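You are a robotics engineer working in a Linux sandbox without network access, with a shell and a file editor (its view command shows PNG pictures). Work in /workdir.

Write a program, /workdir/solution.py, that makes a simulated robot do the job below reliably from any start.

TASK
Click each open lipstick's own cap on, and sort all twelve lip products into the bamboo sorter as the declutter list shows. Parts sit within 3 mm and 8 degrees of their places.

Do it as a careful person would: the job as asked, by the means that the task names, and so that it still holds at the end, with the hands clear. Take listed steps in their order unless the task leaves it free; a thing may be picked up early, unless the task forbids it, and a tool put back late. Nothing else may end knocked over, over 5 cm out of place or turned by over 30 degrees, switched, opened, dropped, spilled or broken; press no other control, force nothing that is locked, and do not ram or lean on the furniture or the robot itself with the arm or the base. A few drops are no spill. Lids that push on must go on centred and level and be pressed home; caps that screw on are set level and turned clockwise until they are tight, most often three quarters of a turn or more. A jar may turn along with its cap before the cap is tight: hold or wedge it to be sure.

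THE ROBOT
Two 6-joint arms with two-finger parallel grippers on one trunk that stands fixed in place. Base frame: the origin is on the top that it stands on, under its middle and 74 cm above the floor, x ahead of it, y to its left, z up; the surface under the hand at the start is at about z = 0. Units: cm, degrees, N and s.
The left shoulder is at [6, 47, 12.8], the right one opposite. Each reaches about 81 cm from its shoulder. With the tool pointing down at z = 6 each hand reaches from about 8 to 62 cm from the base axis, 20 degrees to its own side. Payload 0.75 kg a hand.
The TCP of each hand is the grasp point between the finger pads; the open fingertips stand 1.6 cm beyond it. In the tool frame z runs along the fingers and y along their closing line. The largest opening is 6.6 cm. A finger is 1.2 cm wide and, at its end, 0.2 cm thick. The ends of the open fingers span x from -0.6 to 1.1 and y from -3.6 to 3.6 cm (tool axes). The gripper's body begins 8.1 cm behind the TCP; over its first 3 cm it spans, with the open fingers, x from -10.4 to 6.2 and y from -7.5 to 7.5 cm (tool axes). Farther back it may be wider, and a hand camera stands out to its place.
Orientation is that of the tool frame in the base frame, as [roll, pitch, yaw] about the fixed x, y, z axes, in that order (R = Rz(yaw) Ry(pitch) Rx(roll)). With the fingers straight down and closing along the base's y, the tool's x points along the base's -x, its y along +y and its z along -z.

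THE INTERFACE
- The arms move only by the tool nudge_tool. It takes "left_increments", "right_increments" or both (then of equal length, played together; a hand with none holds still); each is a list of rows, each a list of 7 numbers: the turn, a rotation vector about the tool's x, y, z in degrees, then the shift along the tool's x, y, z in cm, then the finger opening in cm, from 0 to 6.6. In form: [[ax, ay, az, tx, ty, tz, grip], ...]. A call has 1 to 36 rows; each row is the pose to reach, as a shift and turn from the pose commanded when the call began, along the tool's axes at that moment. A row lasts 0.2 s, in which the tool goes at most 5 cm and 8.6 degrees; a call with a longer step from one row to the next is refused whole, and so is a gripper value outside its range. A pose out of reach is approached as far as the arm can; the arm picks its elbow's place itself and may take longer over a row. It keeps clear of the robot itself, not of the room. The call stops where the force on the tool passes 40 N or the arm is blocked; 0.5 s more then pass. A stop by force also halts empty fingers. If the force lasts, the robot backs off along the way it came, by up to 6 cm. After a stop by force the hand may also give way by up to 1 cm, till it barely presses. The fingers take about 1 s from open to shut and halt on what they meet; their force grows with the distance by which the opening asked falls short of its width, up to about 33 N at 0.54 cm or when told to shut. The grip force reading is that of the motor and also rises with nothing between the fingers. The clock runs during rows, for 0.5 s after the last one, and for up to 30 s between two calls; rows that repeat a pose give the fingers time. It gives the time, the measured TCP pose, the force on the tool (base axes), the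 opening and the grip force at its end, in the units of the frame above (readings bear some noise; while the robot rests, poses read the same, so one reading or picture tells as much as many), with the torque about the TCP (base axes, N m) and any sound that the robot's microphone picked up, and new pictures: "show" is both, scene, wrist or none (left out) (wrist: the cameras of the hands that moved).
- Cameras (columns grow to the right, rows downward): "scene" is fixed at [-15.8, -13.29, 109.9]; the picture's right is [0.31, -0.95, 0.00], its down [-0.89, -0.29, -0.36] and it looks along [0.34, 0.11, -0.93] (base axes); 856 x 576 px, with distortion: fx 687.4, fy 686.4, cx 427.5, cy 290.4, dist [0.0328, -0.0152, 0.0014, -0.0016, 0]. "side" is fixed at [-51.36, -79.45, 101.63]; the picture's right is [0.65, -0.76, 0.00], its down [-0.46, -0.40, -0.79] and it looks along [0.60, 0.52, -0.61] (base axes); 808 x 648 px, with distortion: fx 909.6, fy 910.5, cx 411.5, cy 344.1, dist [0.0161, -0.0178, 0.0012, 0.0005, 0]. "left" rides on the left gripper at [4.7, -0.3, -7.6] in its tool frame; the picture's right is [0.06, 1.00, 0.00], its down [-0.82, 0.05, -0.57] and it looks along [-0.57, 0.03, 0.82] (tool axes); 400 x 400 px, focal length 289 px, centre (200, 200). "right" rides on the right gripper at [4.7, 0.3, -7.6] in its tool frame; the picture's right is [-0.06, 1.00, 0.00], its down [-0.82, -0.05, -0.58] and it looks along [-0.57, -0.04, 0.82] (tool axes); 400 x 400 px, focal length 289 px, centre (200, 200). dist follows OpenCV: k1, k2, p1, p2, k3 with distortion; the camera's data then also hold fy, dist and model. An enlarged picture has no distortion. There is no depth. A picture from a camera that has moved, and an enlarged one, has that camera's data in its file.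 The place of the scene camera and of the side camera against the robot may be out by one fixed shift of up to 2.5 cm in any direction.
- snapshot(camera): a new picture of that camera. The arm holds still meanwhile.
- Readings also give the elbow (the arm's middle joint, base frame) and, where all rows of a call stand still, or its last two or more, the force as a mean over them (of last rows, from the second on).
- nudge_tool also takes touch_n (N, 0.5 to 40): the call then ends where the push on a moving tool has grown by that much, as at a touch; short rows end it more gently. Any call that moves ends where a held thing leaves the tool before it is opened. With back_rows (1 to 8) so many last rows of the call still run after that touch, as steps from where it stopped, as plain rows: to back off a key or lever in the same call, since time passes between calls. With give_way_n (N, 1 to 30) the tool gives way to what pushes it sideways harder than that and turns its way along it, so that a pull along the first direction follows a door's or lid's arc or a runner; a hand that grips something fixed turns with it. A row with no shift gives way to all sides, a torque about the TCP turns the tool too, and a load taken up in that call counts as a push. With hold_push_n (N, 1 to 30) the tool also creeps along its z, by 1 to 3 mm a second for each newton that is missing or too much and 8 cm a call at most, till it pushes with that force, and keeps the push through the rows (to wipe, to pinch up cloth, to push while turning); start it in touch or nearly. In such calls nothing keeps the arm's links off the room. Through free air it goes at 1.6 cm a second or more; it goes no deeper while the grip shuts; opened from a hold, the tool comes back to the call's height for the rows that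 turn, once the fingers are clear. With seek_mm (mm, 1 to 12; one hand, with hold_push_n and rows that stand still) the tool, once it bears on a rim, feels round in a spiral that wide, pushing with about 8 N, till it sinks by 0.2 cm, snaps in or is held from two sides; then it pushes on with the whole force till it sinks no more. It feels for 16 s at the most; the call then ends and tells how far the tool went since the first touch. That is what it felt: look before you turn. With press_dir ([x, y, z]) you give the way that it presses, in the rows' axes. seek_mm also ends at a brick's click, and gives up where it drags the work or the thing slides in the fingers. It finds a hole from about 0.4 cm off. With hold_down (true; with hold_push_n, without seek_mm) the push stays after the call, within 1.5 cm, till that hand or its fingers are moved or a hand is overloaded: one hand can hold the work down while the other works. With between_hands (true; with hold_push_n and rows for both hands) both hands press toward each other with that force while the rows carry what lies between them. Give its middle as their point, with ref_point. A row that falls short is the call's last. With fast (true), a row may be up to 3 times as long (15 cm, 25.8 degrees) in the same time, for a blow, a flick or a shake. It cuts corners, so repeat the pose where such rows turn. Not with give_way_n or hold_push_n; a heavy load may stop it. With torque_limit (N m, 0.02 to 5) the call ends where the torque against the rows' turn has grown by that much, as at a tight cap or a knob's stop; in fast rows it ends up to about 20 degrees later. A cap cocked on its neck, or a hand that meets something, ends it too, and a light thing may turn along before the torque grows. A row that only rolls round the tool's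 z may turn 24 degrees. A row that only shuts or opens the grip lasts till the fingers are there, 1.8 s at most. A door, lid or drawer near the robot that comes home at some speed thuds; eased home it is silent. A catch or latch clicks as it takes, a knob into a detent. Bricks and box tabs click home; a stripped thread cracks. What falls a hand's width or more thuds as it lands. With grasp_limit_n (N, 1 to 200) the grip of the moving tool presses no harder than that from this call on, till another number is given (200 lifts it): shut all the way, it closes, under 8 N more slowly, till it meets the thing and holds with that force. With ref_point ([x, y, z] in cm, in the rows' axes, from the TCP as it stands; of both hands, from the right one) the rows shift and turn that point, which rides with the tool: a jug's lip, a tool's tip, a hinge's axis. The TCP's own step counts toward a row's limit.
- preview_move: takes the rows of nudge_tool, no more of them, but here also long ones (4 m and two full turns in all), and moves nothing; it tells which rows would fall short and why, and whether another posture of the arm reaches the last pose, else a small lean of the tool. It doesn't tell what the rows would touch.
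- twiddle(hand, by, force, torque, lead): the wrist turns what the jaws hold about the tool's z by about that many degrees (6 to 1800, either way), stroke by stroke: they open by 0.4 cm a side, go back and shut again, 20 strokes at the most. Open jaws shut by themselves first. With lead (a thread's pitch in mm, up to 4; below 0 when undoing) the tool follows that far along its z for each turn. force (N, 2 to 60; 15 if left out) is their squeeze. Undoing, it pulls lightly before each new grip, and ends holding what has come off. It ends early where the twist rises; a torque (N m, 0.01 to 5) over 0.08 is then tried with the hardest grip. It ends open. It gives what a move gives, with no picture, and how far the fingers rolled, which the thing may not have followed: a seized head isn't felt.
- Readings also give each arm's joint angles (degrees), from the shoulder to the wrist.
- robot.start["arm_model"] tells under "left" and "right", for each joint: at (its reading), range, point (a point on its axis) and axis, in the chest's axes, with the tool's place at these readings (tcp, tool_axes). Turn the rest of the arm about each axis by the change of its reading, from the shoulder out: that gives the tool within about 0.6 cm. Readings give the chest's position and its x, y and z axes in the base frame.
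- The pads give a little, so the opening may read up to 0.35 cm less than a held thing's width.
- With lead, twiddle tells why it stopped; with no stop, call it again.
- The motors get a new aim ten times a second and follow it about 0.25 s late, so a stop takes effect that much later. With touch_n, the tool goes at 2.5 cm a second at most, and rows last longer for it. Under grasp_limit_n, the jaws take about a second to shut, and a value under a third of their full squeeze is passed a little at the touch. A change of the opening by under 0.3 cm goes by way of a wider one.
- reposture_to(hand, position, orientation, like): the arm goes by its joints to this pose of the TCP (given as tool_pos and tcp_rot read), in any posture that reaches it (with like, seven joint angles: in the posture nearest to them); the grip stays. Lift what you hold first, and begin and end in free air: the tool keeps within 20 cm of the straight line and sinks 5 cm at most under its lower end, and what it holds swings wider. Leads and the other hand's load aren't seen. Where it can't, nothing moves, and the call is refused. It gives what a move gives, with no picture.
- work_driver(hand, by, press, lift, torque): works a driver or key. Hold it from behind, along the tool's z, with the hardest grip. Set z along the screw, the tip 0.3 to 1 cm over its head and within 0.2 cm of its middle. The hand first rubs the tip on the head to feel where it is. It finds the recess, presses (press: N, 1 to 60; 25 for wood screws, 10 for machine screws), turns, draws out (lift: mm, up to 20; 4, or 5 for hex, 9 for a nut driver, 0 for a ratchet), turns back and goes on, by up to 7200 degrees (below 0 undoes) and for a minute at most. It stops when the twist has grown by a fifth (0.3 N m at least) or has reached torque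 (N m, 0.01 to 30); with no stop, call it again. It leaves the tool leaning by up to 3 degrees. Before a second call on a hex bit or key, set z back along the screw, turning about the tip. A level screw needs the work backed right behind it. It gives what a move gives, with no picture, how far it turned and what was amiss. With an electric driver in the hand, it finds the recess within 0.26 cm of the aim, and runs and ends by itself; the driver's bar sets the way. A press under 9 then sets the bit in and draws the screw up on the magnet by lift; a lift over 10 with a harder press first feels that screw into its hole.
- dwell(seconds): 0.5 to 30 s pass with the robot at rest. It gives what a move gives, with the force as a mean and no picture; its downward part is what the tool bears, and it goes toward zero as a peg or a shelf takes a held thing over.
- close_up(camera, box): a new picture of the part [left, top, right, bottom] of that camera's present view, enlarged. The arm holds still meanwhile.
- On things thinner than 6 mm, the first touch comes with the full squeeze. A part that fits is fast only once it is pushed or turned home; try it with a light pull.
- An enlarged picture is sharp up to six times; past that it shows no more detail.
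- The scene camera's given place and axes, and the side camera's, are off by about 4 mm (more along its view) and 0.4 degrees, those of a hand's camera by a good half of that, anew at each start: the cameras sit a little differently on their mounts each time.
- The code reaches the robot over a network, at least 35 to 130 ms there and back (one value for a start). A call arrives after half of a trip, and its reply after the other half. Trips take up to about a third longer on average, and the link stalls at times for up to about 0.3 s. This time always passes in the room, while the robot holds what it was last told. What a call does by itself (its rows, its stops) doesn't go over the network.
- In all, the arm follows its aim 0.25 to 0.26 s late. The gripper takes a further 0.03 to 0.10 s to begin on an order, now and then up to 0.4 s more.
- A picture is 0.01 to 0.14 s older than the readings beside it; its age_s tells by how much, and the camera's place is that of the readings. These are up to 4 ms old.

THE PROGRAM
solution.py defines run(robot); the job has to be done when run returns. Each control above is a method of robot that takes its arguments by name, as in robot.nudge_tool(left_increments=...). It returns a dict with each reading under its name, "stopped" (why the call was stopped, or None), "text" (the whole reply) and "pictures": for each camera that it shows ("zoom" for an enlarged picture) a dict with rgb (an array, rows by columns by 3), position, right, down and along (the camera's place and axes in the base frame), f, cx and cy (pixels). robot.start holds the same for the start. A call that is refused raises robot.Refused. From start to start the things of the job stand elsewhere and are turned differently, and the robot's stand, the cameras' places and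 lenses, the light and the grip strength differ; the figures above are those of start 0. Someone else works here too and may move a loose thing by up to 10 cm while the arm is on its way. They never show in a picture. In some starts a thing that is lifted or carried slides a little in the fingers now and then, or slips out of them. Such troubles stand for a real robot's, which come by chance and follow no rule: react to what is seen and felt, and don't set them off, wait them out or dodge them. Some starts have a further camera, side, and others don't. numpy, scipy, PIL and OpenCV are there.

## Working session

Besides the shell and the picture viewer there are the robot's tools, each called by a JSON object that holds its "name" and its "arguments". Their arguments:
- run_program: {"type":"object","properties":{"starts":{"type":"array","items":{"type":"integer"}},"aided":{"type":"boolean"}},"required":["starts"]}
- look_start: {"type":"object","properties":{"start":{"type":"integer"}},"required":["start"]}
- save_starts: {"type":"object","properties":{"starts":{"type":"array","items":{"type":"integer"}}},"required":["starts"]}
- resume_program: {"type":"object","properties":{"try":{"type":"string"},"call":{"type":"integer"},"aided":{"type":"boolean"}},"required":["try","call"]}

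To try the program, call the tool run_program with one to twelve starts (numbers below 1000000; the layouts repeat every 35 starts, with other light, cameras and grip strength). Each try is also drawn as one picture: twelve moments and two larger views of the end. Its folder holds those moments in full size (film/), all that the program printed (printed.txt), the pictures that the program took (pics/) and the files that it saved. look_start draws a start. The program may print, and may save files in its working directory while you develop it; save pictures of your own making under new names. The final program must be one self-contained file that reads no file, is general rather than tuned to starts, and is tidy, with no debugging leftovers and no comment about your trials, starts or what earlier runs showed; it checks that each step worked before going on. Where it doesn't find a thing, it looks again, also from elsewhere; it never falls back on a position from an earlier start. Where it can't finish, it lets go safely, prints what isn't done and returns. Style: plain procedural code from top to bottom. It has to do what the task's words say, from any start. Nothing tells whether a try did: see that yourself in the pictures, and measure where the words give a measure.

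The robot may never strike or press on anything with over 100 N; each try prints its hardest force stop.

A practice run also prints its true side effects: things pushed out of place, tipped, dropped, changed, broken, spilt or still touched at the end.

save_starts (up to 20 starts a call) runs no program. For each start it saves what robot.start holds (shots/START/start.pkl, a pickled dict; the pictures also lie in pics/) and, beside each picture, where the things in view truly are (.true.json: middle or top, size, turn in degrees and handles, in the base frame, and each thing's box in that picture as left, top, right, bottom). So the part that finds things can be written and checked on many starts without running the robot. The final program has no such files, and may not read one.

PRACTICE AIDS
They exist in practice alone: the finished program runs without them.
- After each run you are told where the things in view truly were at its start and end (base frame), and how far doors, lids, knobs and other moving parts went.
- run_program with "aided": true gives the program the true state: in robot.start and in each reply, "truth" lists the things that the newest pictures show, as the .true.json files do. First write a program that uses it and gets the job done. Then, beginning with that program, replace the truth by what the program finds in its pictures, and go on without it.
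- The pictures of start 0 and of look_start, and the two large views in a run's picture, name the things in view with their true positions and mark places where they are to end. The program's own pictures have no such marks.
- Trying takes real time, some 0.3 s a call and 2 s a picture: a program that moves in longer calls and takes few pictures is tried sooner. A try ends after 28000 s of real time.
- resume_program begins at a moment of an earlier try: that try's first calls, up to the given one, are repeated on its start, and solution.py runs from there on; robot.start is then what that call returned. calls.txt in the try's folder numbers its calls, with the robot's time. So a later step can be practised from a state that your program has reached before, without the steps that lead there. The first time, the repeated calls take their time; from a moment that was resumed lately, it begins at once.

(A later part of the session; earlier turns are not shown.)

```bash
cd /workdir; cat src/50*.py src/55*.py
```

```text
# ---------------------------------------------------------------------------
# Cameras and their calibration
# ---------------------------------------------------------------------------

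CALIBRATION_SPREAD = np.array([1.5, 1.5, 1.5, 2.5, 2.5, 1.5,  # joint offsets
                               0.01, 0.7, 0.7, 0.5, 0.7, 0.01,  # bending
                               0.25, 0.25, 0.25, 0.2, 0.2, 0.2,  # the camera on its mount
                               0.2, 0.2, 0.03, 0.5, 0.5])  # the foot's shift and tilt


def camera_on_tool(side, calibration=None):
    return W['mount'][side] @ twist((W['calibration'][side] if calibration is None else calibration)[12:18])


def hand_view(side, around=None):
    """A picture from the hand's camera, enlarged to the given points if there are any."""
    if around is None:
        picture = call('snapshot', camera=side)['pictures'][side]
    else:
        pixels = project({'pose': tool(side) @ camera_on_tool(side), **W['lens'][side]}, np.asarray(around)).clip(0, 400)
        size = np.clip(np.ptp(pixels, axis=0).max(), 67, 400)
        corner = np.clip((pixels.min(0) + pixels.max(0) - size) / 2, 0, 400 - size)
        picture = call('close_up', camera=side, box=[int(v) for v in (*corner, *(corner + size))])['pictures']['zoom']
    W['read'][side] = given_pose(picture) @ inv(W['mount'][side])
    view = make_view(picture['rgb'], tool(side) @ camera_on_tool(side), picture['f'], picture['cx'], picture['cy'])
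    view.update(camera=side, read=W['read'][side], tool=tool(side))
    if around is not None:
        view['scale'] = pixels_per_cm(view, np.mean(around, 0))
    for sign, (near, far) in itertools.product((1, -1), ((1.65, -1), (-1, -4.5))):
        finger = np.vstack([finger_section(z, W['width'][side]) for z in (near, far)]) * [1, sign, 1]
        hide(view, carry(view['tool'], finger))
    return view


def hide(view, points):
    """Marks the part of the picture that a body with these corners covers."""
    paint(view['hidden'].view(np.uint8), project(view, points), 1)


def room_view(camera, around=None, detail=18):
    """A picture from a fixed camera. Round given points it is pieced together at detail pixels per cm."""
    camera_pose = W['room_pose'][camera]
    lens = {'pose': camera_pose, **W['lens'][camera]}
    size = lens['size']
    if around is None:
        picture = call('close_up', camera=camera, box=[0, 0, *size.tolist()])['pictures']['zoom']
        return dict(make_view(picture['rgb'], camera_pose, picture['f'], picture['cx'], picture['cy']), camera=camera)
    pixels = np.clip(project(lens, np.asarray(around, float)), 0, size)
    low, high = pixels.min(0), pixels.max(0)
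    zoom = np.clip(detail / pixels_per_cm(lens, np.mean(around, 0)), 1, 6)
    counts = np.maximum(1, np.ceil((high - low) * zoom / size - 0.15)).astype(int)
    cell = (high - low) / counts
    f, centre = lens['f'] * zoom, (lens['centre'] - low) * zoom
    rgb = np.zeros((*np.ceil((high - low) * zoom).astype(int)[::-1], 3), np.uint8)
    covered = np.zeros(rgb.shape[:2], bool)
    for index in itertools.product(*map(range, counts)):
        box = np.clip([low + cell * index - 5, low + cell * (np.array(index) + 1) + 5], 0, size)
        picture = call('close_up', camera=camera, box=box.round().astype(int).ravel().tolist())['pictures']['zoom']
        k = f / picture['f']
        affine = np.c_[k * np.eye(2), centre - 0.5 - k * (np.array([picture['cx'], picture['cy']]) - 0.5)]
        inside = cv2.warpAffine(np.full(picture['rgb'].shape[:2], 255, np.uint8), affine, rgb.shape[1::-1]) == 255
        rgb[inside] = cv2.warpAffine(picture['rgb'], affine, rgb.shape[1::-1], flags=cv2.INTER_CUBIC,
                                     borderMode=cv2.BORDER_REPLICATE)[inside]
        covered |= inside
    return dict(make_view(rgb, camera_pose, f, *centre), camera=camera, hidden=~covered)


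def place_room_camera(view, sorter):
    """Fits a fixed camera to the base plates and the sorter together; returns the poses of camera and sorter."""
    plates, outline = base_plate_outline(view['pose'][:3, 3]), sorter_outline(0.5)
    scale = pixels_per_cm(view, sorter[:3, 3])
    steps = np.arange(-3.5, 3.6, 0.25)
    shifts = np.stack(np.meshgrid(steps, steps, 0), -1).reshape(-1, 1, 3)
    support = edge_support(edge_field(view, 0.2 * scale), project(view, plates[:, :3] - shifts), drawn(view, plates)[1])
    shift = shifts[support.mean(1).argmax(), 0]
    camera, sorter = shifted(view['pose'], shift), shifted(sorter, shift)

    def draw(x):
        return drawn(dict(view, pose=camera @ twist(x[:6])), np.vstack([plates, placed(sorter @ flat(*x[6:]), outline)]))

    x = fit_edges(view, draw, [0.4] * 3 + [2] * 6, np.geomspace(max(0.9 * scale, 3), 2, 8))[0]
    return camera @ twist(x[:6]), sorter @ flat(*x[6:])


def find_hand_camera(view, outline, span):
    """Searches turns of the camera of up to span degrees for the outline, then fits its pose."""
    field, sparse = edge_field(view, 2.5), outline[::3]
    angles = np.arange(-span, span + 0.1, 0.7)
    turns = Rotation.from_rotvec([[a, b, 0] for a in angles for b in angles], degrees=True).as_matrix()
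    found = []
    for roll, nearer in itertools.product(np.linspace(-span, span, 7) * 0.6, np.linspace(-span, span, 3) / 8):
        camera = view['pose'] @ twist([0, 0, roll, 0, 0, nearer])
        pixels, normals = drawn(dict(view, pose=camera), sparse)
        near = (np.abs(pixels - 200) < 260).all(1)
        local = carry(inv(camera), sparse[near, :3]) @ turns
        pixels = view['f'] * local[..., :2] / local[..., 2:] + view['centre']
        scores = edge_support(field, pixels, normals[near]).sum(1)
        found.append((scores.max(), camera @ pose(turns[scores.argmax()], 0)))
    starts = sorted(found, key=lambda item: item[0])[-2:]
    gradients(view)
    fits = [fit_camera(dict(view, pose=start), outline, [5, 5, 5, 3, 3, 3], 7) for _, start in starts]
    return max(fits, key=lambda fit: fit[1] * fit[2])


def finger_outline(opening):
    """The fingers' edges that stand out against the table, in the tool's frame."""
    tip, corner = np.array([-0.14, opening / 2, 1.6]), np.array([0.83, opening / 2, 1.6])
    edges = np.vstack([segment(tip, corner, 0.04), segment(tip, tip + [-1.31, 0.36, -3.6], 0.1),
                       segment(corner + [0, 0.2, 0], corner + [0.53, 1.33, -2.6], 0.1)])
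    return np.vstack([edges, edges * [1, -1, 1, 1, -1, 1]])


def add_sighting(side, read, camera, information):
    """Notes where a hand's camera was found: in the room at these readings or, without any, on the tool."""
    noise = inv(information) + np.diag([0.15, 0.15, 0.1, 0.04, 0.04, 0.04]) ** 2
    W['sightings'][side].append((read, camera, np.linalg.cholesky(inv(noise)).T))

    def residuals(calibration):
        out = [calibration / CALIBRATION_SPREAD]
        for read, camera, weight in W['sightings'][side]:
            carrier = np.eye(4) if read is None else true_pose(side, read, calibration)
            out.append(weight @ untwist(inv(camera) @ carrier @ camera_on_tool(side, calibration)))
        return np.concatenate(out)

    W['calibration'][side] = least_squares(residuals, W['calibration'][side], loss='soft_l1', f_scale=2.5, max_nfev=6).x


def sight_fingers(view):
    side, outline = view['camera'], finger_outline(W['width'][view['camera']])
    view = dict(view, pose=camera_on_tool(side), hidden=np.zeros_like(view['hidden']))
    view['pose'] = shifted(view['pose'], -slide_onto_edges(view, outline, 0.6))
    camera, share, _, information = fit_camera(view, outline, [0.4, 0.4, 0.4, 0.3, 0.3, 0.3], 8)
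    if share > 0.5:
        add_sighting(side, None, camera, information / 4)


def sight_fixture(view, name, span):
    """Adds what a hand's picture shows of a fixture to the calibration. Tells whether it was found."""
    camera, share, count, information = find_hand_camera(view, placed(W[name], FIXTURES[name][0](0.4)), span)
    found = share > 0.55 and count > 120
    if found:
        add_sighting(view['camera'], view['read'], camera, information / (1 if name == 'sorter' else 4))
    return found


# ---------------------------------------------------------------------------
# Finding the things
# ---------------------------------------------------------------------------

CLEAR, FAINT = 0.6, 0.3  # likeness


def read_list(view):
    """Makes the things from the list: each entry's icon gives the colour, its column the section."""
    W['paper'] = np.median(sample(view['rgb'], project(view, carry(W['list'] @ SHEET, [
        [up, column + 5.8, 0] for up in range(5, 22) for column in COLUMNS]))), 0)
    spread = np.stack(np.meshgrid(*[np.linspace(-1, 1, 5)] * 2, 0), -1).reshape(-1, 3)
    for (section, column), (kind, (up, left, half)) in itertools.product(enumerate(COLUMNS), ICONS.items()):
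        points = carry(W['list'] @ SHEET, spread * [*half, 0] + [up, column + left, 0])
        colour = np.median(sample(view['rgb'], project(view, points)), 0)
        name = f'the {SECTION_NAMES[section]} {PRODUCT_NAMES[kind]}'
        thing = {'name': name, 'shape': kind, 'kind': kind, 'section': section, 'colour': colour, 'pose': None,
                 'refuted': [], 'tried': [], 'setbacks': 0, 'fumbles': 0, 'cleared': False}
        W['things'].append(thing)
        if kind in ('slim', 'wide'):
            cap = dict(thing, name=name + "'s cap", shape=kind + ' cap', refuted=[], tried=[])
            thing.update(shape='open ' + kind, cap=cap)
            W['things'].append(cap)


def table_colour(view):
    """The bare table's colour in the picture, or None if too little of it shows."""
    height, width = view['hidden'].shape
    pixels = np.stack(np.meshgrid(np.linspace(3, width - 4, 50), np.linspace(3, height - 4, 50)), -1).reshape(-1, 2)
    low, high = at_height(view, pixels, 0), at_height(view, pixels, SORTER_TOP)
    bare = on_table(low) & (ground(low) + ground(high) == 0) & ~behind_list(view['pose'][:3, 3], low)
    colours = sample(view['rgb'], pixels[bare & in_sight(view, pixels) & (sight_line(view, pixels)[:, 2] < 0)])
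    colours = colours[colours.max(1) > 60]
    return np.median(colours, 0) if len(colours) > 300 else None


def on_table(points):
    return (np.abs(carry(inv(W['table']), points)[..., :2] - TABLE[0]) < TABLE[1]).all(-1)


def note_colour_cast(view):
    colour = table_colour(view)
    if colour is not None:
        W['table_colours'].setdefault(view['camera'], []).append(colour)


def tone(rgb):
    """Hue, as a complex number that is zero for the list's paper, and brightness."""
    rgb = np.asarray(rgb, np.float32) * (150 / W['paper']).astype(np.float32) + 10
    total = rgb.sum(-1)
    return rgb @ np.exp(2j * np.pi * np.arange(3) / 3).astype(np.complex64) / total, total


def colour_gap(hues, light, colour):
    """How far pixels are from a colour, which glare may make both brighter and paler."""
    hue, own_light = tone(colour)
    relative = hues * np.conj(hue) / abs(hue)
    palest = abs(hue) * np.clip(0.85 * own_light / light, 0.3, 1)
    darker = np.maximum(0.55 - light / own_light, 0)
    return np.sqrt(relative.imag ** 2 + 0.3 * (relative.real - np.clip(relative.real, palest, abs(hue))) ** 2 + 0.5 * darker ** 2)


def prepare_search(view):
    """Adds the layers in which things are searched for: tones, the gap to plain backgrounds, and edges."""
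    colours = W['table_colours']
    reference, usual = colours['scene'][0], np.median(colours.get(view['camera'], colours['scene']), 0)
    present = table_colour(view)
    gain = reference / usual * (1 if present is None else np.clip(usual.sum() / present.sum(), 0.6, 1.6))
    shrink = max(1.5 / view['scale'], 0.04)
    small = cv2.resize(view['rgb'], None, fx=shrink, fy=shrink, interpolation=cv2.INTER_AREA)
    backdrop = cv2.resize(cv2.medianBlur(small, 11), view['rgb'].shape[1::-1])
    hues, light = tone(cv2.GaussianBlur(view['rgb'], (0, 0), 1.0) * gain.astype(np.float32))
    backdrops = (0, tone(reference)[0]) + (() if view['camera'] in SIDES else (tone(backdrop * gain)[0],))
    plain = np.min([abs(hues - hue) for hue in backdrops], 0)
    view['tones'] = np.dstack([hues.real, hues.imag, light, plain]).astype(np.float32)
    view['field'] = edge_field(view, max(1, 0.09 * view['scale']))


def colour_match(view, thing, points):
    """From 0 to 1: how much better the thing's colour explains these points than the alternatives do."""
    real, imaginary, light, plain = np.moveaxis(sample(view['tones'], project(view, points)), -1, 0)
    gaps = {other['section']: colour_gap(real + 1j * imaginary, light + 1, other['colour'])
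            for other in W['things'] if other['kind'] == thing['kind'] and 'cap' not in other['shape']}
    gap = gaps.pop(thing['section'])
    lead = np.min([plain, *gaps.values()], 0) - gap
    return np.exp(-(gap / 0.15) ** 2) * (0.5 + 0.5 * np.tanh(lead / 0.025))


def behind_list(eye, points):
    sheet = inv(W['list'] @ SHEET)
    eye, points = carry(sheet, eye), carry(sheet, points)
    crossing = eye + (points - eye) * eye[2] / (eye[2] - points[..., 2:] + 1e-9)
    return (points[..., 2] * eye[2] < 0) & (np.abs(crossing[..., :2] - [14.85, 0]) < [15.5, 21.2]).all(-1)


def likeness(view, thing, T, shifts=np.zeros((1, 3))):
    """From 0 to 1: how much the picture looks like the thing, by colour and edges, for each shift of its pose."""
    def mean_in_sight(values, points):
        seen = in_sight(view, project(view, points))
        return (values * seen).sum(1) / np.maximum(seen.sum(1), 0.35 * seen.shape[1] + 1)

    eye = view['pose'][:3, 3]
    edges = outline_of(thing['shape'], T, eye, 0.3)
    coloured, other = (mean_in_sight(colour_match(view, thing, points + shifts[:, None]), points + shifts[:, None])
                       for points in patches_of(thing['shape'], T, eye))
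    points = edges[:, :3] + shifts[:, None]
    support = edge_support(view['field'], project(view, points), drawn(view, edges)[1])
    outlined = mean_in_sight(0.6 * np.tanh(support / 0.2) + 0.4 * np.minimum(support / 0.8, 1), points)
    return np.sqrt(coloured) * (1 - 0.6 * other) * outlined


def snugness(view, thing, T):
    """How much more of the thing's colour there is just inside of its silhouette than just outside."""
    eye = view['pose'][:3, 3]
    edges = outline_of(thing['shape'], T, eye, 0.15)
    edges = edges[in_sight(view, project(view, edges[:, :3]))]
    rays = unit(edges[:, :3] - eye)
    sides = edges[:, :3] + np.array([0.07, -0.07])[:, None, None] * unit(np.cross(edges[:, 3:], rays))
    along = sides[:, :, None] + rays[:, None] * np.sinh(np.linspace(-4, 4, 31))[:, None] / 4
    hit = (distance(thing['shape'], carry(inv(T), along)).min(2) < 0).astype(float)
    inward = hit[0] - hit[1]
    return inward @ np.subtract(*colour_match(view, thing, sides)) / (np.abs(inward).sum() + 5)


def stances(shape, lying):
    """The ways in which a thing can rest on the origin, with its coloured part over it."""
    if shape == 'gloss':
        return [] if lying else [flat(0, 0, yaw) for yaw in range(0, 360, 6)]
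    if not lying or shape == 'pot':
        return [] if lying else [np.eye(4)]
    level = pose(ry(90 * DEG), [-1.8 if 'open' in shape else -HEIGHT[shape] / 2, 0, radius(shape)])
    return [flat(0, 0, yaw) @ level for yaw in range(0, 360 if 'open' in shape else 180, 9)]


def seats(shape):
    """The poses in which a thing can sit in the sorter's or the rack's hollows."""
    kind = shape.replace('open ', '').replace(' cap', '')
    return ([hollow(kind, section) for section in range(3)]
            + [W['rack'] @ flat(u, v, 0, RACK_FLOOR) for (u, v), size in RACK_HOLES if size == kind])


def hollow(kind, section):
    u, v = HOLLOWS[kind]
    return W['sorter'] @ flat(u, v + SECTIONS[section], 90, HOLLOW_FLOOR[kind])


def plausibility(T):
    """How likely a loose thing is to be there: seldom lying, or on top of the sorter or the rack."""
    place = T[:3, 3]
    if sunk(T):
        return 1.0
    return (1.0 if upright(T) else 0.9) * (0.6 if ground(place) > TRAY_FLOOR else 1.0)


def sightings_of(view, thing, lying):
    """The likeliest poses of a thing in the picture, each as (likeness, pose)."""
    shape, eye, turns = thing['shape'], view['pose'][:3, 3], stances(thing['shape'], lying)
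    probes = view['spots'] + UP * (2 * radius(shape) if lying else HEIGHT[shape] - 0.2)
    busy = sample(view['busy'], project(view, probes))[:, 0] * ~behind_list(eye, probes)
    spots, probes, busy = (array[busy > 0.03] for array in (view['spots'], probes, busy))
    strength = colour_match(view, thing, probes)
    spots, probes, busy, strength = (array[strength > 0.25] for array in (spots, probes, busy, strength))
    if len(turns) == 1 and len(spots) and 'open' not in shape:
        rim = placed(pose(np.eye(3), 0.12 * UP), circle([0, 0, 0], radius(shape), 12))
        support = edge_support(view['field'], *drawn(view, rim + np.c_[probes, 0 * probes][:, None]))
        busy = np.tanh(support / 0.2).mean(1) / 5
    spots = spots[np.argsort(-strength * np.minimum(busy / 0.2, 1))[:2500 if len(turns) == 1 else 800]]
    cells = np.c_[spots[:, :2] // (0.15 * eye[2]), spots[:, 2]]
    found, firsts = [], np.sort(np.unique(cells, axis=0, return_index=True)[1])
    for cell in cells[firsts[:max(5, 60 // len(turns))]]:
        near = spots[(cells == cell).all(1)]
        for stance in turns:
            scores = likeness(view, thing, shifted(stance, near[0]), near - near[0])
            found += [(scores[i], shifted(stance, near[i])) for i in np.argsort(-scores)[:20]]
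    distinct = []
    for _, T in sorted(found, key=lambda item: -item[0])[:600]:
        if len(distinct) < 5 and all(norm(T[:3, 3] - other[:3, 3]) > 1.5 for other in distinct):
            distinct.append(T)
    poses = [fit_thing(view, shape, T, 0.25)[0] for T in distinct]
    if not lying:
        poses = [T for T in poses if all(norm(T[:2, 3] - seat[:2, 3]) > 1.2 for seat in seats(shape))] + seats(shape)
    return [(likeness(view, thing, T)[0] * plausibility(T), T) for T in poses]


def spine(shape, T):
    """Points along a thing's length."""
    if shape == 'gloss':
        return carry(T, np.outer(np.linspace(-3.8, 3.8, 9), [1, 0, 0]) + UP * GLOSS[2])
    return carry(T, np.outer(np.linspace(0.5, HEIGHT[shape] - 0.5, 9), UP))


def claimed(view, thing, T):
    """Whether the thing, at T, would be in the place of another one or in its part of the picture."""
    points = spine(thing['shape'], T)
    for other in W['things']:
        if other is not thing and other['pose'] is not None:
            local, eye = carry(inv(other['pose']), points), carry(inv(other['pose']), view['pose'][:3, 3])
            gaps = distance(other['shape'], local[:, None] + unit(eye - local)[:, None] * np.arange(-9, 9.1, 0.5)[:, None])
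            if gaps[:, 18].min() < 0.5 * radius(thing['shape']) or (gaps.min(1) < 0).mean() > 0.6:
                return True
    return False


def find_things(view, things):
    """Gives poses to those of the things that the picture shows, the clearest first."""
    prepare_search(view)
    view['busy'] = cv2.GaussianBlur(norm(view['field'], axis=2), (0, 0), 0.6 * view['scale'])
    spots = np.stack(np.meshgrid(np.arange(-8, 76, 0.25), np.arange(-66, 66, 0.25), 0), -1).reshape(-1, 3)
    spots[:, 2] = ground(spots)
    view['spots'] = spots[on_table(spots) & in_sight(view, project(view, spots + 2 * UP))]
    for stage, least in (((False,), CLEAR), ((False, True), FAINT)):
        for thing in W['things']:
            if thing['pose'] is not None:
                paint(view['busy'], project(view, bounds(thing['shape'], thing['pose'], -0.1)), 0)
        assign(view, [(score, T, thing) for thing in things if thing['pose'] is None for lying in stage
                      if stances(thing['shape'], lying) for score, T in sightings_of(view, thing, lying)], least)


def assign(view, options, least):
    for score, T, thing in sorted(options, key=lambda option: -option[0]):
        refuted = any(norm(T[:3, 3] - place) < 1 for place in thing['refuted'])
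        if score > least and thing['pose'] is None and not refuted and not claimed(view, thing, T):
            thing.update(pose=T, score=score)


def fit_shape(view, shape, T, frame, spread, reach):
    """Fits a pose to the picture's edges, by turns and shifts in a frame.

    Also gives the share of the outline that lies on them, and the number of its points in sight.
    """
    scale = pixels_per_cm(view, middle(shape, T))
    outline = placed(inv(frame), outline_of(shape, T, view['pose'][:3, 3], max(0.06, 3 / scale)))
    x, share, count, _ = fit_edges(view, lambda x: drawn(view, placed(frame @ twist(x), outline)), spread,
                                   np.geomspace(max(reach * scale, 3), max(2, 0.035 * scale), 5))
    return frame @ twist(x) @ inv(frame) @ T, share * min(1, count / (0.3 * len(outline))), count


def fit_thing(view, shape, T, reach):
    """Fits the pose of a thing that rests on something."""
    yaw = 0.01 if shape != 'gloss' and upright(T) else 4
    return fit_shape(view, shape, T, pose(np.eye(3), middle(shape, T)), [0.01, 0.01, yaw, reach, reach, 0.001], reach)
```

```bash
cd /workdir; cat src/60*.py
```

```text
# ---------------------------------------------------------------------------
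# Planning: where the hands fit and what the arms reach
# ---------------------------------------------------------------------------

GRIP = np.array([0.35, 0.0, 1.0])  # the tool's point that is set on a thing's axis
GRIP_DEPTH = {'open slim': 5.0, 'open wide': 1.9, 'slim cap': 0.9, 'wide cap': 0.9,  # below the thing's top
              'slim': 1.8, 'wide': 1.5, 'pot': 0.45, 'gloss': 0.2}
FINGER = np.array([[1.6, -0.3, 0.95, 0, 0.3], [-1, -1.3, 1.45, 0.25, 1.35],  # z, then the limits in x and outward
                   [-4.5, -3, 2.8, 0.6, 2.8], [-7.2, -3, 2.8, 0.6, 2.8]])
TILTS = {0: 0, 12: 0.3, 22: 1.0, 30: 2.0, 37: 3.5, -12: 1.0, -24: 3.0}  # and what each costs
STANDING_UP_TILTS = {62: 0, 56: 0.5, 68: 0.5}
LYING_TILTS = {90: 0, -90: 0, 102: 0.5, -78: 0.5, 78: 1.0, -102: 1.0, 114: 2.0, -66: 2.0}
STOPOVER_COST = 4.5
SORTING_ORDER = ('gloss', 'pot', 'wide', 'slim')
PATIENCE = 6  # setbacks with one thing
TRAVEL_HEIGHT = 11.0
ARM_FOOT = (10.0, 7.6)  # radius and height
LONGEST_SPAN = 59.2  # from shoulder to wrist


def shell(low, high, step):
    """Points on the faces of a box."""
    axes = [np.linspace(a, b, 2 + int((b - a) / step)) for a, b in zip(low, high)]
    grid = np.stack(np.meshgrid(*axes), -1).reshape(-1, 3)
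    return grid[((grid == low) | (grid == high)).any(1)]


HAND_BODY = np.vstack([shell((-2.2, -7.8, -10), (2.2, 7.8, -7.2), 1.5), shell((3.3, -1.4, -9.3), (6.4, 1.4, -6.6), 1.5),
                       shell((-12.3, -2.5, -13.7), (-6, 2.5, -9), 2), shell((-4, -4, -23), (4, 4, -10), 3)])


def finger_section(z, opening):
    x0, x1, y0, y1 = (np.interp(-z, -FINGER[:, 0], FINGER[:, i]) for i in range(1, 5))
    return [(x, opening / 2 + y, z) for x in np.linspace(x0, x1, 4) for y in (y0, y1)]


@functools.cache
def hand_points(opening):
    """Points on the gripper, in the tool's frame."""
    finger = np.vstack([finger_section(z, opening) for z in np.arange(1.6, -7.2, -0.7)])
    return np.vstack([finger, finger * [1, -1, 1], HAND_BODY])


def loaded_hand(side):
    """Points on the gripper and on what it holds."""
    points, held = hand_points(round(W['width'][side], 1)), W['held'][side]
    return np.vstack([points, bounds(held['shape'], held['in_hand'])]) if held else points


def segment_distance(points, a, b):
    along = np.clip((points - a) @ (b - a) / ((b - a) @ (b - a)), 0, 1)
    return norm(points - a - along[:, None] * (b - a), axis=1)


def room_to_furniture(side, T, points):
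    """The least distance from the arm, and from these points on its hand at T, to walls, list, pole and robot."""
    q = joints_for(side, T)
    elbow, wrist, _ = arm_points(side, inverse(side, T))
    where = np.vstack([carry(T, points), np.linspace(elbow, wrist, 6)])
    walls = (TABLE[0] + TABLE[1] - carry(inv(W['table']), where)[:, :2]).min(1)
    board = box_distance(carry(inv(W['list'] @ SHEET), where) - [14.85, 0, -0.3], [15.2, 21.3, 0.5])
    gaps = np.min([walls, board, segment_distance(where, np.zeros(3), np.array([-18, 0, 45])) - 5.5], 0)
    x, y, z = (carry(forward(side, q), points) - SHOULDER[side] * [1, 1, 0]).T  # the robot keeps clear of itself as it reads
    return min(gaps[:-6].min(), gaps[-6:].min() - 4.5, overshoot(np.hypot(x, y) - ARM_FOOT[0], z - ARM_FOOT[1]).min(),
               segment_distance(where[:-6], SHOULDER[side], elbow).min() - 4)


def room_to_things(points, spared=()):
    """The least distance from points to the things on the table."""
    least, points = 9.0, points[points[:, 2] < TRAVEL_HEIGHT + 1]
    for thing in W['things']:
        if thing['pose'] is not None and all(thing['name'] != other['name'] for other in spared):
            near = points[(np.abs(points - middle(thing['shape'], thing['pose'])) < 6.5).all(1)]
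            if len(near):
                least = min(least, distance(thing['shape'], carry(inv(thing['pose']), near)).min())
    return least


def room_to_ground(points):
    """The least distance from points to the table and the fixtures that lie on it."""
    gaps, points = [points[:, 2].min()], points[points[:, 2] < max(6, points[:, 2].min() + 1)]
    for name, top in (('sorter', SORTER_TOP), ('rack', RACK_TOP)):
        gaps.append(box_distance(carry(inv(W[name]), points), [*FOOTPRINT[name], top]).min())
    x, y, z = np.abs(carry(inv(W['tray']), points)).T
    rim = np.maximum(x - FOOTPRINT['tray'][0], y - FOOTPRINT['tray'][1])
    gaps += [overshoot(np.abs(rim + 0.3) - 0.45, z - TRAY_RIM).min(), overshoot(rim, z - TRAY_FLOOR).min()]
    gaps += [overshoot(norm(points[:, :2] - SHOULDER[side][:2], axis=1) - 11, z - 1).min() for side in SIDES]
    return min(gaps)


def strain(side, T):
    """How awkward a tool pose is for the arm; infinite if it is out of reach."""
    wrist = T[:3, 3] - HAND * T[:3, 2] - SHOULDER[side]
    span, reach = norm(wrist), norm(wrist[:2])
    if span > LONGEST_SPAN or reach < 12:
        return np.inf
    waist, shoulder, elbow, roll, pitch, spin = inverse(side, T) / DEG - W['calibration'][side][:6]
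    if not (abs(waist) < 120 and -95 < shoulder < 64 and 8 < elbow < 170 and abs(roll) < 105 and 20 < pitch < 121 and abs(spin) < 165):
        return np.inf
    return (max(0, span - 50) / 8) ** 2 + (roll / 70) ** 2 + (spin / 140) ** 2 + (max(0, 20 - reach) / 8) ** 2


def within_reach(side, T):
    """T, drawn toward the shoulder if it is too far from it."""
    wrist = T[:3, 3] - HAND * T[:3, 2] - SHOULDER[side]
    excess = norm(wrist[:2]) - np.sqrt((LONGEST_SPAN - 0.3) ** 2 - wrist[2] ** 2)
    return shifted(T, -unit(wrist * [1, 1, 0]) * max(0, excess))


def raised(side, T, height):
    """T, lifted till the hand and its load are that far above the table."""
    return within_reach(side, shifted(T, UP * max(0, height - carry(T, loaded_hand(side))[:, 2].min())))


def tucked(side, bearing, reach, height=23):
    return tool_pose(SHOULDER[side] * [1, 1, 0] + rz(bearing * DEG) @ [reach, 0, height], bearing, 0)


def parked(side):
    """Where the arm hides next to nothing from the scene camera."""
    return tucked(side, 0 if side == 'left' else -15, 27, 33)


def drawn_back(T, height):
    """T, raised by that much, and moved back so that the hand's camera still sees what was between the fingers."""
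    lean = max(0, -T[2, 0])
    return shifted(T, height * (UP - unit(T[:3, 2] * [1, 1, 0]) * lean))


def route_room(side, stations):
    """The least clearance on the way through these poses; zero if it leaves the arm's reach."""
    least, points = 9.0, loaded_hand(side)
    for q in joint_path(side, stations)[1::2]:
        T = true_pose(side, forward(side, q))
        least = min(least, room_to_furniture(side, T, points[::2]))
    return least


def travel(side, goal):
    """Goes up, over the things, and down to the goal."""
    now = tool(side)
    bearings = [azimuth(T[:3, 3] - HAND * T[:3, 2] - SHOULDER[side]) for T in (now, goal)]
    up, over = raised(side, now, TRAVEL_HEIGHT), raised(side, shifted(goal, 1.5 * UP), TRAVEL_HEIGHT)
    rise, fall = ([within_reach(side, T) for T in line] for line in (straight(now, up), straight(over, goal)))
    inward = [shifted(T, rz(bearing * DEG) @ [-7, 0, 3]) for T, bearing in zip((up, over), bearings)]
    detours = ([], [tucked(side, np.mean(bearings), 36)], inward, [tucked(side, bearing, 34) for bearing in bearings],
               [inward[0], *(tucked(side, bearing, 32) for bearing in bearings), inward[1]])
    best, most = None, -np.inf
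    for detour in detours:
        room = route_room(side, [up, *detour, over]) if all(strain(side, T) < np.inf for T in detour) else -np.inf
        if room > most + 0.3 or best is None:
            best, most = detour, room
        if most > 1.8:
            break
    swing(side, [*rise, up, *best, over, over, *fall])


def park(side):
    if norm(tool(side)[:3, 3] - parked(side)[:3, 3]) > 3:
        travel(side, parked(side))


def holds(thing, goal):
    """The ways to hold a thing on its way to the goal, each as its cost and the tool's pose in the thing's frame."""
    shape, standing, options = thing['shape'], upright(thing['pose']), []
    tilts = TILTS if standing else STANDING_UP_TILTS if upright(goal) else LYING_TILTS
    if shape == 'gloss':
        shifts = {(-0.8, 0): 0, (-2, 0): 1.2, (1, 0): 1.5, (-0.8, 0.25): 2.0, (2.2, 0): 3.0, (-3.3, 0): 4.0, (3.3, 0): 4.5}
    elif standing:
        shifts = {(0, 0): 0, (0.4, 0): 2.5}
    else:
        shifts = {(0, 0): 0} if upright(goal) else {(0, 0): 0.5, (0, -1.2): 0, (0, -2.4): 0.5}
    for tilt, (across, up) in itertools.product(tilts, shifts):
        point = np.array([across, 0, HEIGHT[shape] - GRIP_DEPTH[shape] + up])
        if standing:
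            point[2] += 0.6 * (np.cos(tilt * DEG) + abs(np.sin(tilt * DEG)) - 1)  # the fingertips stay as low
        else:
            point[0] = np.sign(tilt) * min(0, radius(shape) - 1.0)
        options.append((tilts[tilt] + shifts[across, up] + (1.5 if tilt < 0 and standing and 'cap' in shape else 0),
                        tool_pose(point, 0, tilt) @ pose(np.eye(3), -GRIP)))
    return sorted(options, key=lambda option: option[0])


def spun(shape, T, hold):
    """The tool poses with this hold on a thing at T; they differ by turns that leave the thing looking the same."""
    spins = (0, 180) if shape == 'gloss' or not upright(T) else range(0, 360, 12)
    return [T @ flat(0, 0, spin) @ hold for spin in spins]


def approach_opening(shape):
    return round(2 * radius(shape) + 1.2, 1)


def crowding(side, T, opening, spared):
    """The cost of the hand's being at T and above it, from how near it comes to anything; infinite if it does not fit."""
    points = carry(T, hand_points(opening))
    if points[:, 2].min() < 0:
        return np.inf
    room = min(room_to_things(points, spared) - 0.25, room_to_ground(points[points[:, 2] > points[:, 2].min() + 0.7]) - 0.25)
    if room < 0 or room_to_ground(points) < 0:
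        return np.inf
    for higher in (T, within_reach(side, shifted(T, 8 * UP)), within_reach(side, drawn_back(T, 8))):
        room = min(room, room_to_furniture(side, higher, hand_points(opening)) - 0.7)
    return np.inf if room < 0 else 4 * max(0, 1 - room / 1.2) ** 2


def best_pose(side, poses, opening, spared, headroom, budget=np.inf):
    """The cheapest of these tool poses, as (cost, pose). The arm must reach the headroom above it too."""
    best = (np.inf, None)
    for cost, i in sorted((strain(side, T), i) for i, T in enumerate(poses)):
        if cost >= min(best[0], budget):
            break
        cost = max(cost, strain(side, shifted(poses[i], headroom * UP)))
        if cost < min(best[0], budget):
            best = cheapest(best, (cost + crowding(side, poses[i], opening, spared), poses[i]))
    return best


def cheapest(*options):
    return min(options, key=lambda option: option[0])


def best_release(side, thing, hold, goal, spared, budget=np.inf):
    """The best tool pose for letting go at the goal, as (cost, pose). A thing that has slid may be let go a little higher."""
    poses = [shifted(T, 0.3 * UP * (thing['pose'] is None)) for T in spun(thing['shape'], goal, hold)]
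    return best_pose(side, poses, approach_opening(thing['shape']) - 0.3, (thing, *spared), 5, budget)


def plan_move(thing, goal, spared=()):
    """The best way to take a thing to the goal with one arm, as (cost, side, hold, tool pose for taking it)."""
    shape, best, side = thing['shape'], (np.inf, None, None, None), holder(thing)
    if thing['pose'] is None:
        return best_release(side, thing, inv(thing['in_hand']), goal, spared)[0], side, None, None
    for (cost, hold), side in itertools.product(holds(thing, goal), SIDES):
        cost += 1.5 * sum(side == tried[0] and np.allclose(hold, tried[1]) for tried in thing['tried'])
        if cost < best[0]:
            cost += best_release(side, thing, hold, goal, spared, best[0] - cost)[0]
        if cost < best[0]:
            more, start = best_pose(side, spun(shape, thing['pose'], hold), approach_opening(shape), (thing,), 3, best[0] - cost)
            best = cheapest(best, (cost + more, side, hold, start))
    return best


def holder(thing):
    return next((side for side in SIDES if W['held'][side] and W['held'][side]['name'] == thing['name']), None)


def lying(thing):
    """Whether a thing lies, or is held as it was picked up lying."""
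    return abs(thing['in_hand'][2, 2]) < 0.7 if thing['pose'] is None else not upright(thing['pose'])


def free_spots(thing, near, size):
    """Places on the bare table with room for a thing of that radius; roomy ones and those near the given point first."""
    spots = np.stack(np.meshgrid(np.arange(8, 56, 1.5), np.arange(-44, 45, 1.5), 0), -1).reshape(-1, 3)
    gaps = [norm(spots, axis=1) - 7] + [norm(spots[:, :2] - SHOULDER[side][:2], axis=1) - 16 for side in SIDES]
    gaps += [box_distance(carry(inv(W[name]), spots), [*half, 9]) for name, half in FOOTPRINT.items()]
    gaps.append(box_distance(carry(inv(W['list']), spots) - [15, 0, 0], [20, 23, 9]))
    gaps += [distance(other['shape'], carry(inv(other['pose']), spots + UP)) - 1 for other in W['things']
             if other['name'] != thing['name'] and other['pose'] is not None]
    room = np.min(gaps, 0) - size
    costs, chosen = norm(spots[:, :2] - near, axis=1) + 5 * np.maximum(0, 3.5 - room), []
    for spot in spots[room > 1.2][np.argsort(costs[room > 1.2])]:
        if len(chosen) < 8 and all(norm(spot - other) > 5 for other in chosen):
            chosen.append(spot)
    return chosen


def standing_places(thing):
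    """Where a thing can be stood for a while, within the reach of both arms if possible."""
    near = np.array([W['sorter'][0, 3] - 13, 0])
    if thing['shape'] == 'gloss':
        return [flat(x, y, yaw) for x, y, _ in free_spots(thing, near, GLOSS[0] - 0.5)[:4] for yaw in (90, 30, -30)]
    places = [flat(x, y, 0) for x, y, _ in free_spots(thing, near, radius(thing['shape']))]
    if thing['shape'] in ('slim', 'open slim') and not lying(thing):
        return [T for T in seats('slim')[1:] if room_to_things(carry(T, [2 * UP])) > 0.3][:4] + places
    return places


def lying_places(thing):
    """Where a thing can be laid so that it points away from a shoulder, for that arm to stand it up."""
    half = HEIGHT[thing['shape']] / 2
    level = pose(ry(90 * DEG), [-half, 0, radius(thing['shape'])])
    return [flat(x, y, azimuth(np.array([x, y]) - SHOULDER[side][:2]) + turn) @ level
            for turn in (0, 35, -35) for x, y, _ in free_spots(thing, np.array([W['sorter'][0, 3] - 13, 0]), half - 0.5)[:5]
            for side in SIDES if 30 < norm([x, y] - SHOULDER[side][:2]) < 50]


def best_stopover(thing, places, onward, budget=np.inf):
    """The best place to put a thing down, as (cost, place). onward tells the further cost for the thing once there."""
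    best = (budget, None)
    for rank, place in enumerate(places):
        cost = STOPOVER_COST + 0.15 * rank + (2 if 'slim' in thing['shape'] and not sunk(place) else 0)
        if cost < best[0]:
            cost += plan_move(thing, place)[0]
        if cost < best[0]:
            cost += onward(dict(thing, pose=place))
        best = cheapest(best, (cost, place))
    return best if best[1] is not None else (np.inf, None)


def plan_aside(thing):
    return best_stopover(thing, standing_places(thing), lambda _: 0)


def plan_standing_up(thing):
    """Where to put a lying thing next, as (cost, place): on its foot if an arm can do so, or else turned round."""
    best = plan_aside(thing)
    return cheapest(best, best_stopover(thing, lying_places(thing), lambda turned: plan_aside(turned)[0], best[0] - STOPOVER_COST))


def plan_route(thing, goal, spared=()):
    """Where to put a thing next on its way to the goal, as (cost, place). The place is the goal if it can go right there."""
    best = (plan_move(thing, goal, spared)[0] + (3 * thing['fumbles'] if holder(thing) else 0), goal)
    return cheapest(best, best_stopover(thing, standing_places(thing), lambda moved: plan_move(moved, goal, spared)[0], best[0]))


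def known(thing):
    return thing['pose'] is not None or holder(thing) is not None


def lipstick_of(cap):
    return next(thing for thing in W['things'] if thing.get('cap') is cap)


def cap_seat(lipstick):
    """Where the cap is when it is on."""
    return lipstick['pose'] @ flat(0, 0, 0, CAP_SEAT[lipstick['shape']])


def is_sorted(thing):
    goal = hollow(thing['kind'], thing['section'])
    return (thing['shape'] == thing['kind'] and thing['pose'] is not None and sunk(thing['pose'])
            and norm(thing['pose'][:3, 3] - goal[:3, 3]) < 0.6)


def plan_step(thing):
    """What to do with a thing next, as (cost, place, the lipstick that it is to go on there)."""
    if lying(thing):
        return *plan_standing_up(thing), None
    if thing['shape'] == thing['kind']:
        return *plan_route(thing, hollow(thing['kind'], thing['section'])), None
    lipstick = lipstick_of(thing) if 'cap' in thing['shape'] else None
    if lipstick is None or lipstick['pose'] is None or lying(lipstick):
        return np.inf, None, None
    seat = cap_seat(lipstick)
    cost, place = plan_route(thing, seat, (lipstick,))
    return cost, place, lipstick if place is seat else None


def choose_among(things):
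    """The first easy step for one of these things, or else the easiest, as (cost, place, lipstick, thing)."""
    best = (np.inf, None, None, None)
    for thing in things:
        cost, place, lipstick = plan_step(thing)
        best = cheapest(best, (cost + 2 * thing['setbacks'], place, lipstick, thing))
        if best[0] < 7:
            break
    return best


def choose_clearing(stuck):
    """A step that moves something away from a thing that no hand gets at."""
    def gap(other):
        return min(norm(other['pose'][:2, 3] - thing['pose'][:2, 3]) for thing in stuck)

    loose = [other for other in W['things'] if other['pose'] is not None and not (other['cleared'] or is_sorted(other))]
    for other in sorted(loose, key=gap) if stuck else ():
        cost, place = plan_aside(other) if gap(other) < 13 and not lying(other) else (np.inf, None)
        if cost < np.inf:
            other['cleared'] = True
            return cost, place, None, other
    return np.inf, None, None, None


def choose_step():
    """The next step, as (place, lipstick, thing): first what is in hand, then all caps, then the sorting."""
    for thing in filter(None, W['held'].values()):
        cost, place, lipstick = plan_step(thing)
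        return (place, lipstick, thing) if cost < np.inf and thing['setbacks'] < PATIENCE else (plan_aside(thing)[1], None, thing)
    pending = [thing for thing in W['things'] if known(thing) and not is_sorted(thing) and thing['setbacks'] < PATIENCE]
    uncapped = [thing for thing in pending if thing['shape'] != thing['kind']]
    products = [thing for kind in SORTING_ORDER for thing in pending if thing['shape'] == kind]
    for things in (uncapped, products):
        best = choose_among(things)
        if best[0] == np.inf:
            best = choose_clearing(things)
        if best[0] < np.inf:
            return best[1:]
    return None, None, None
```

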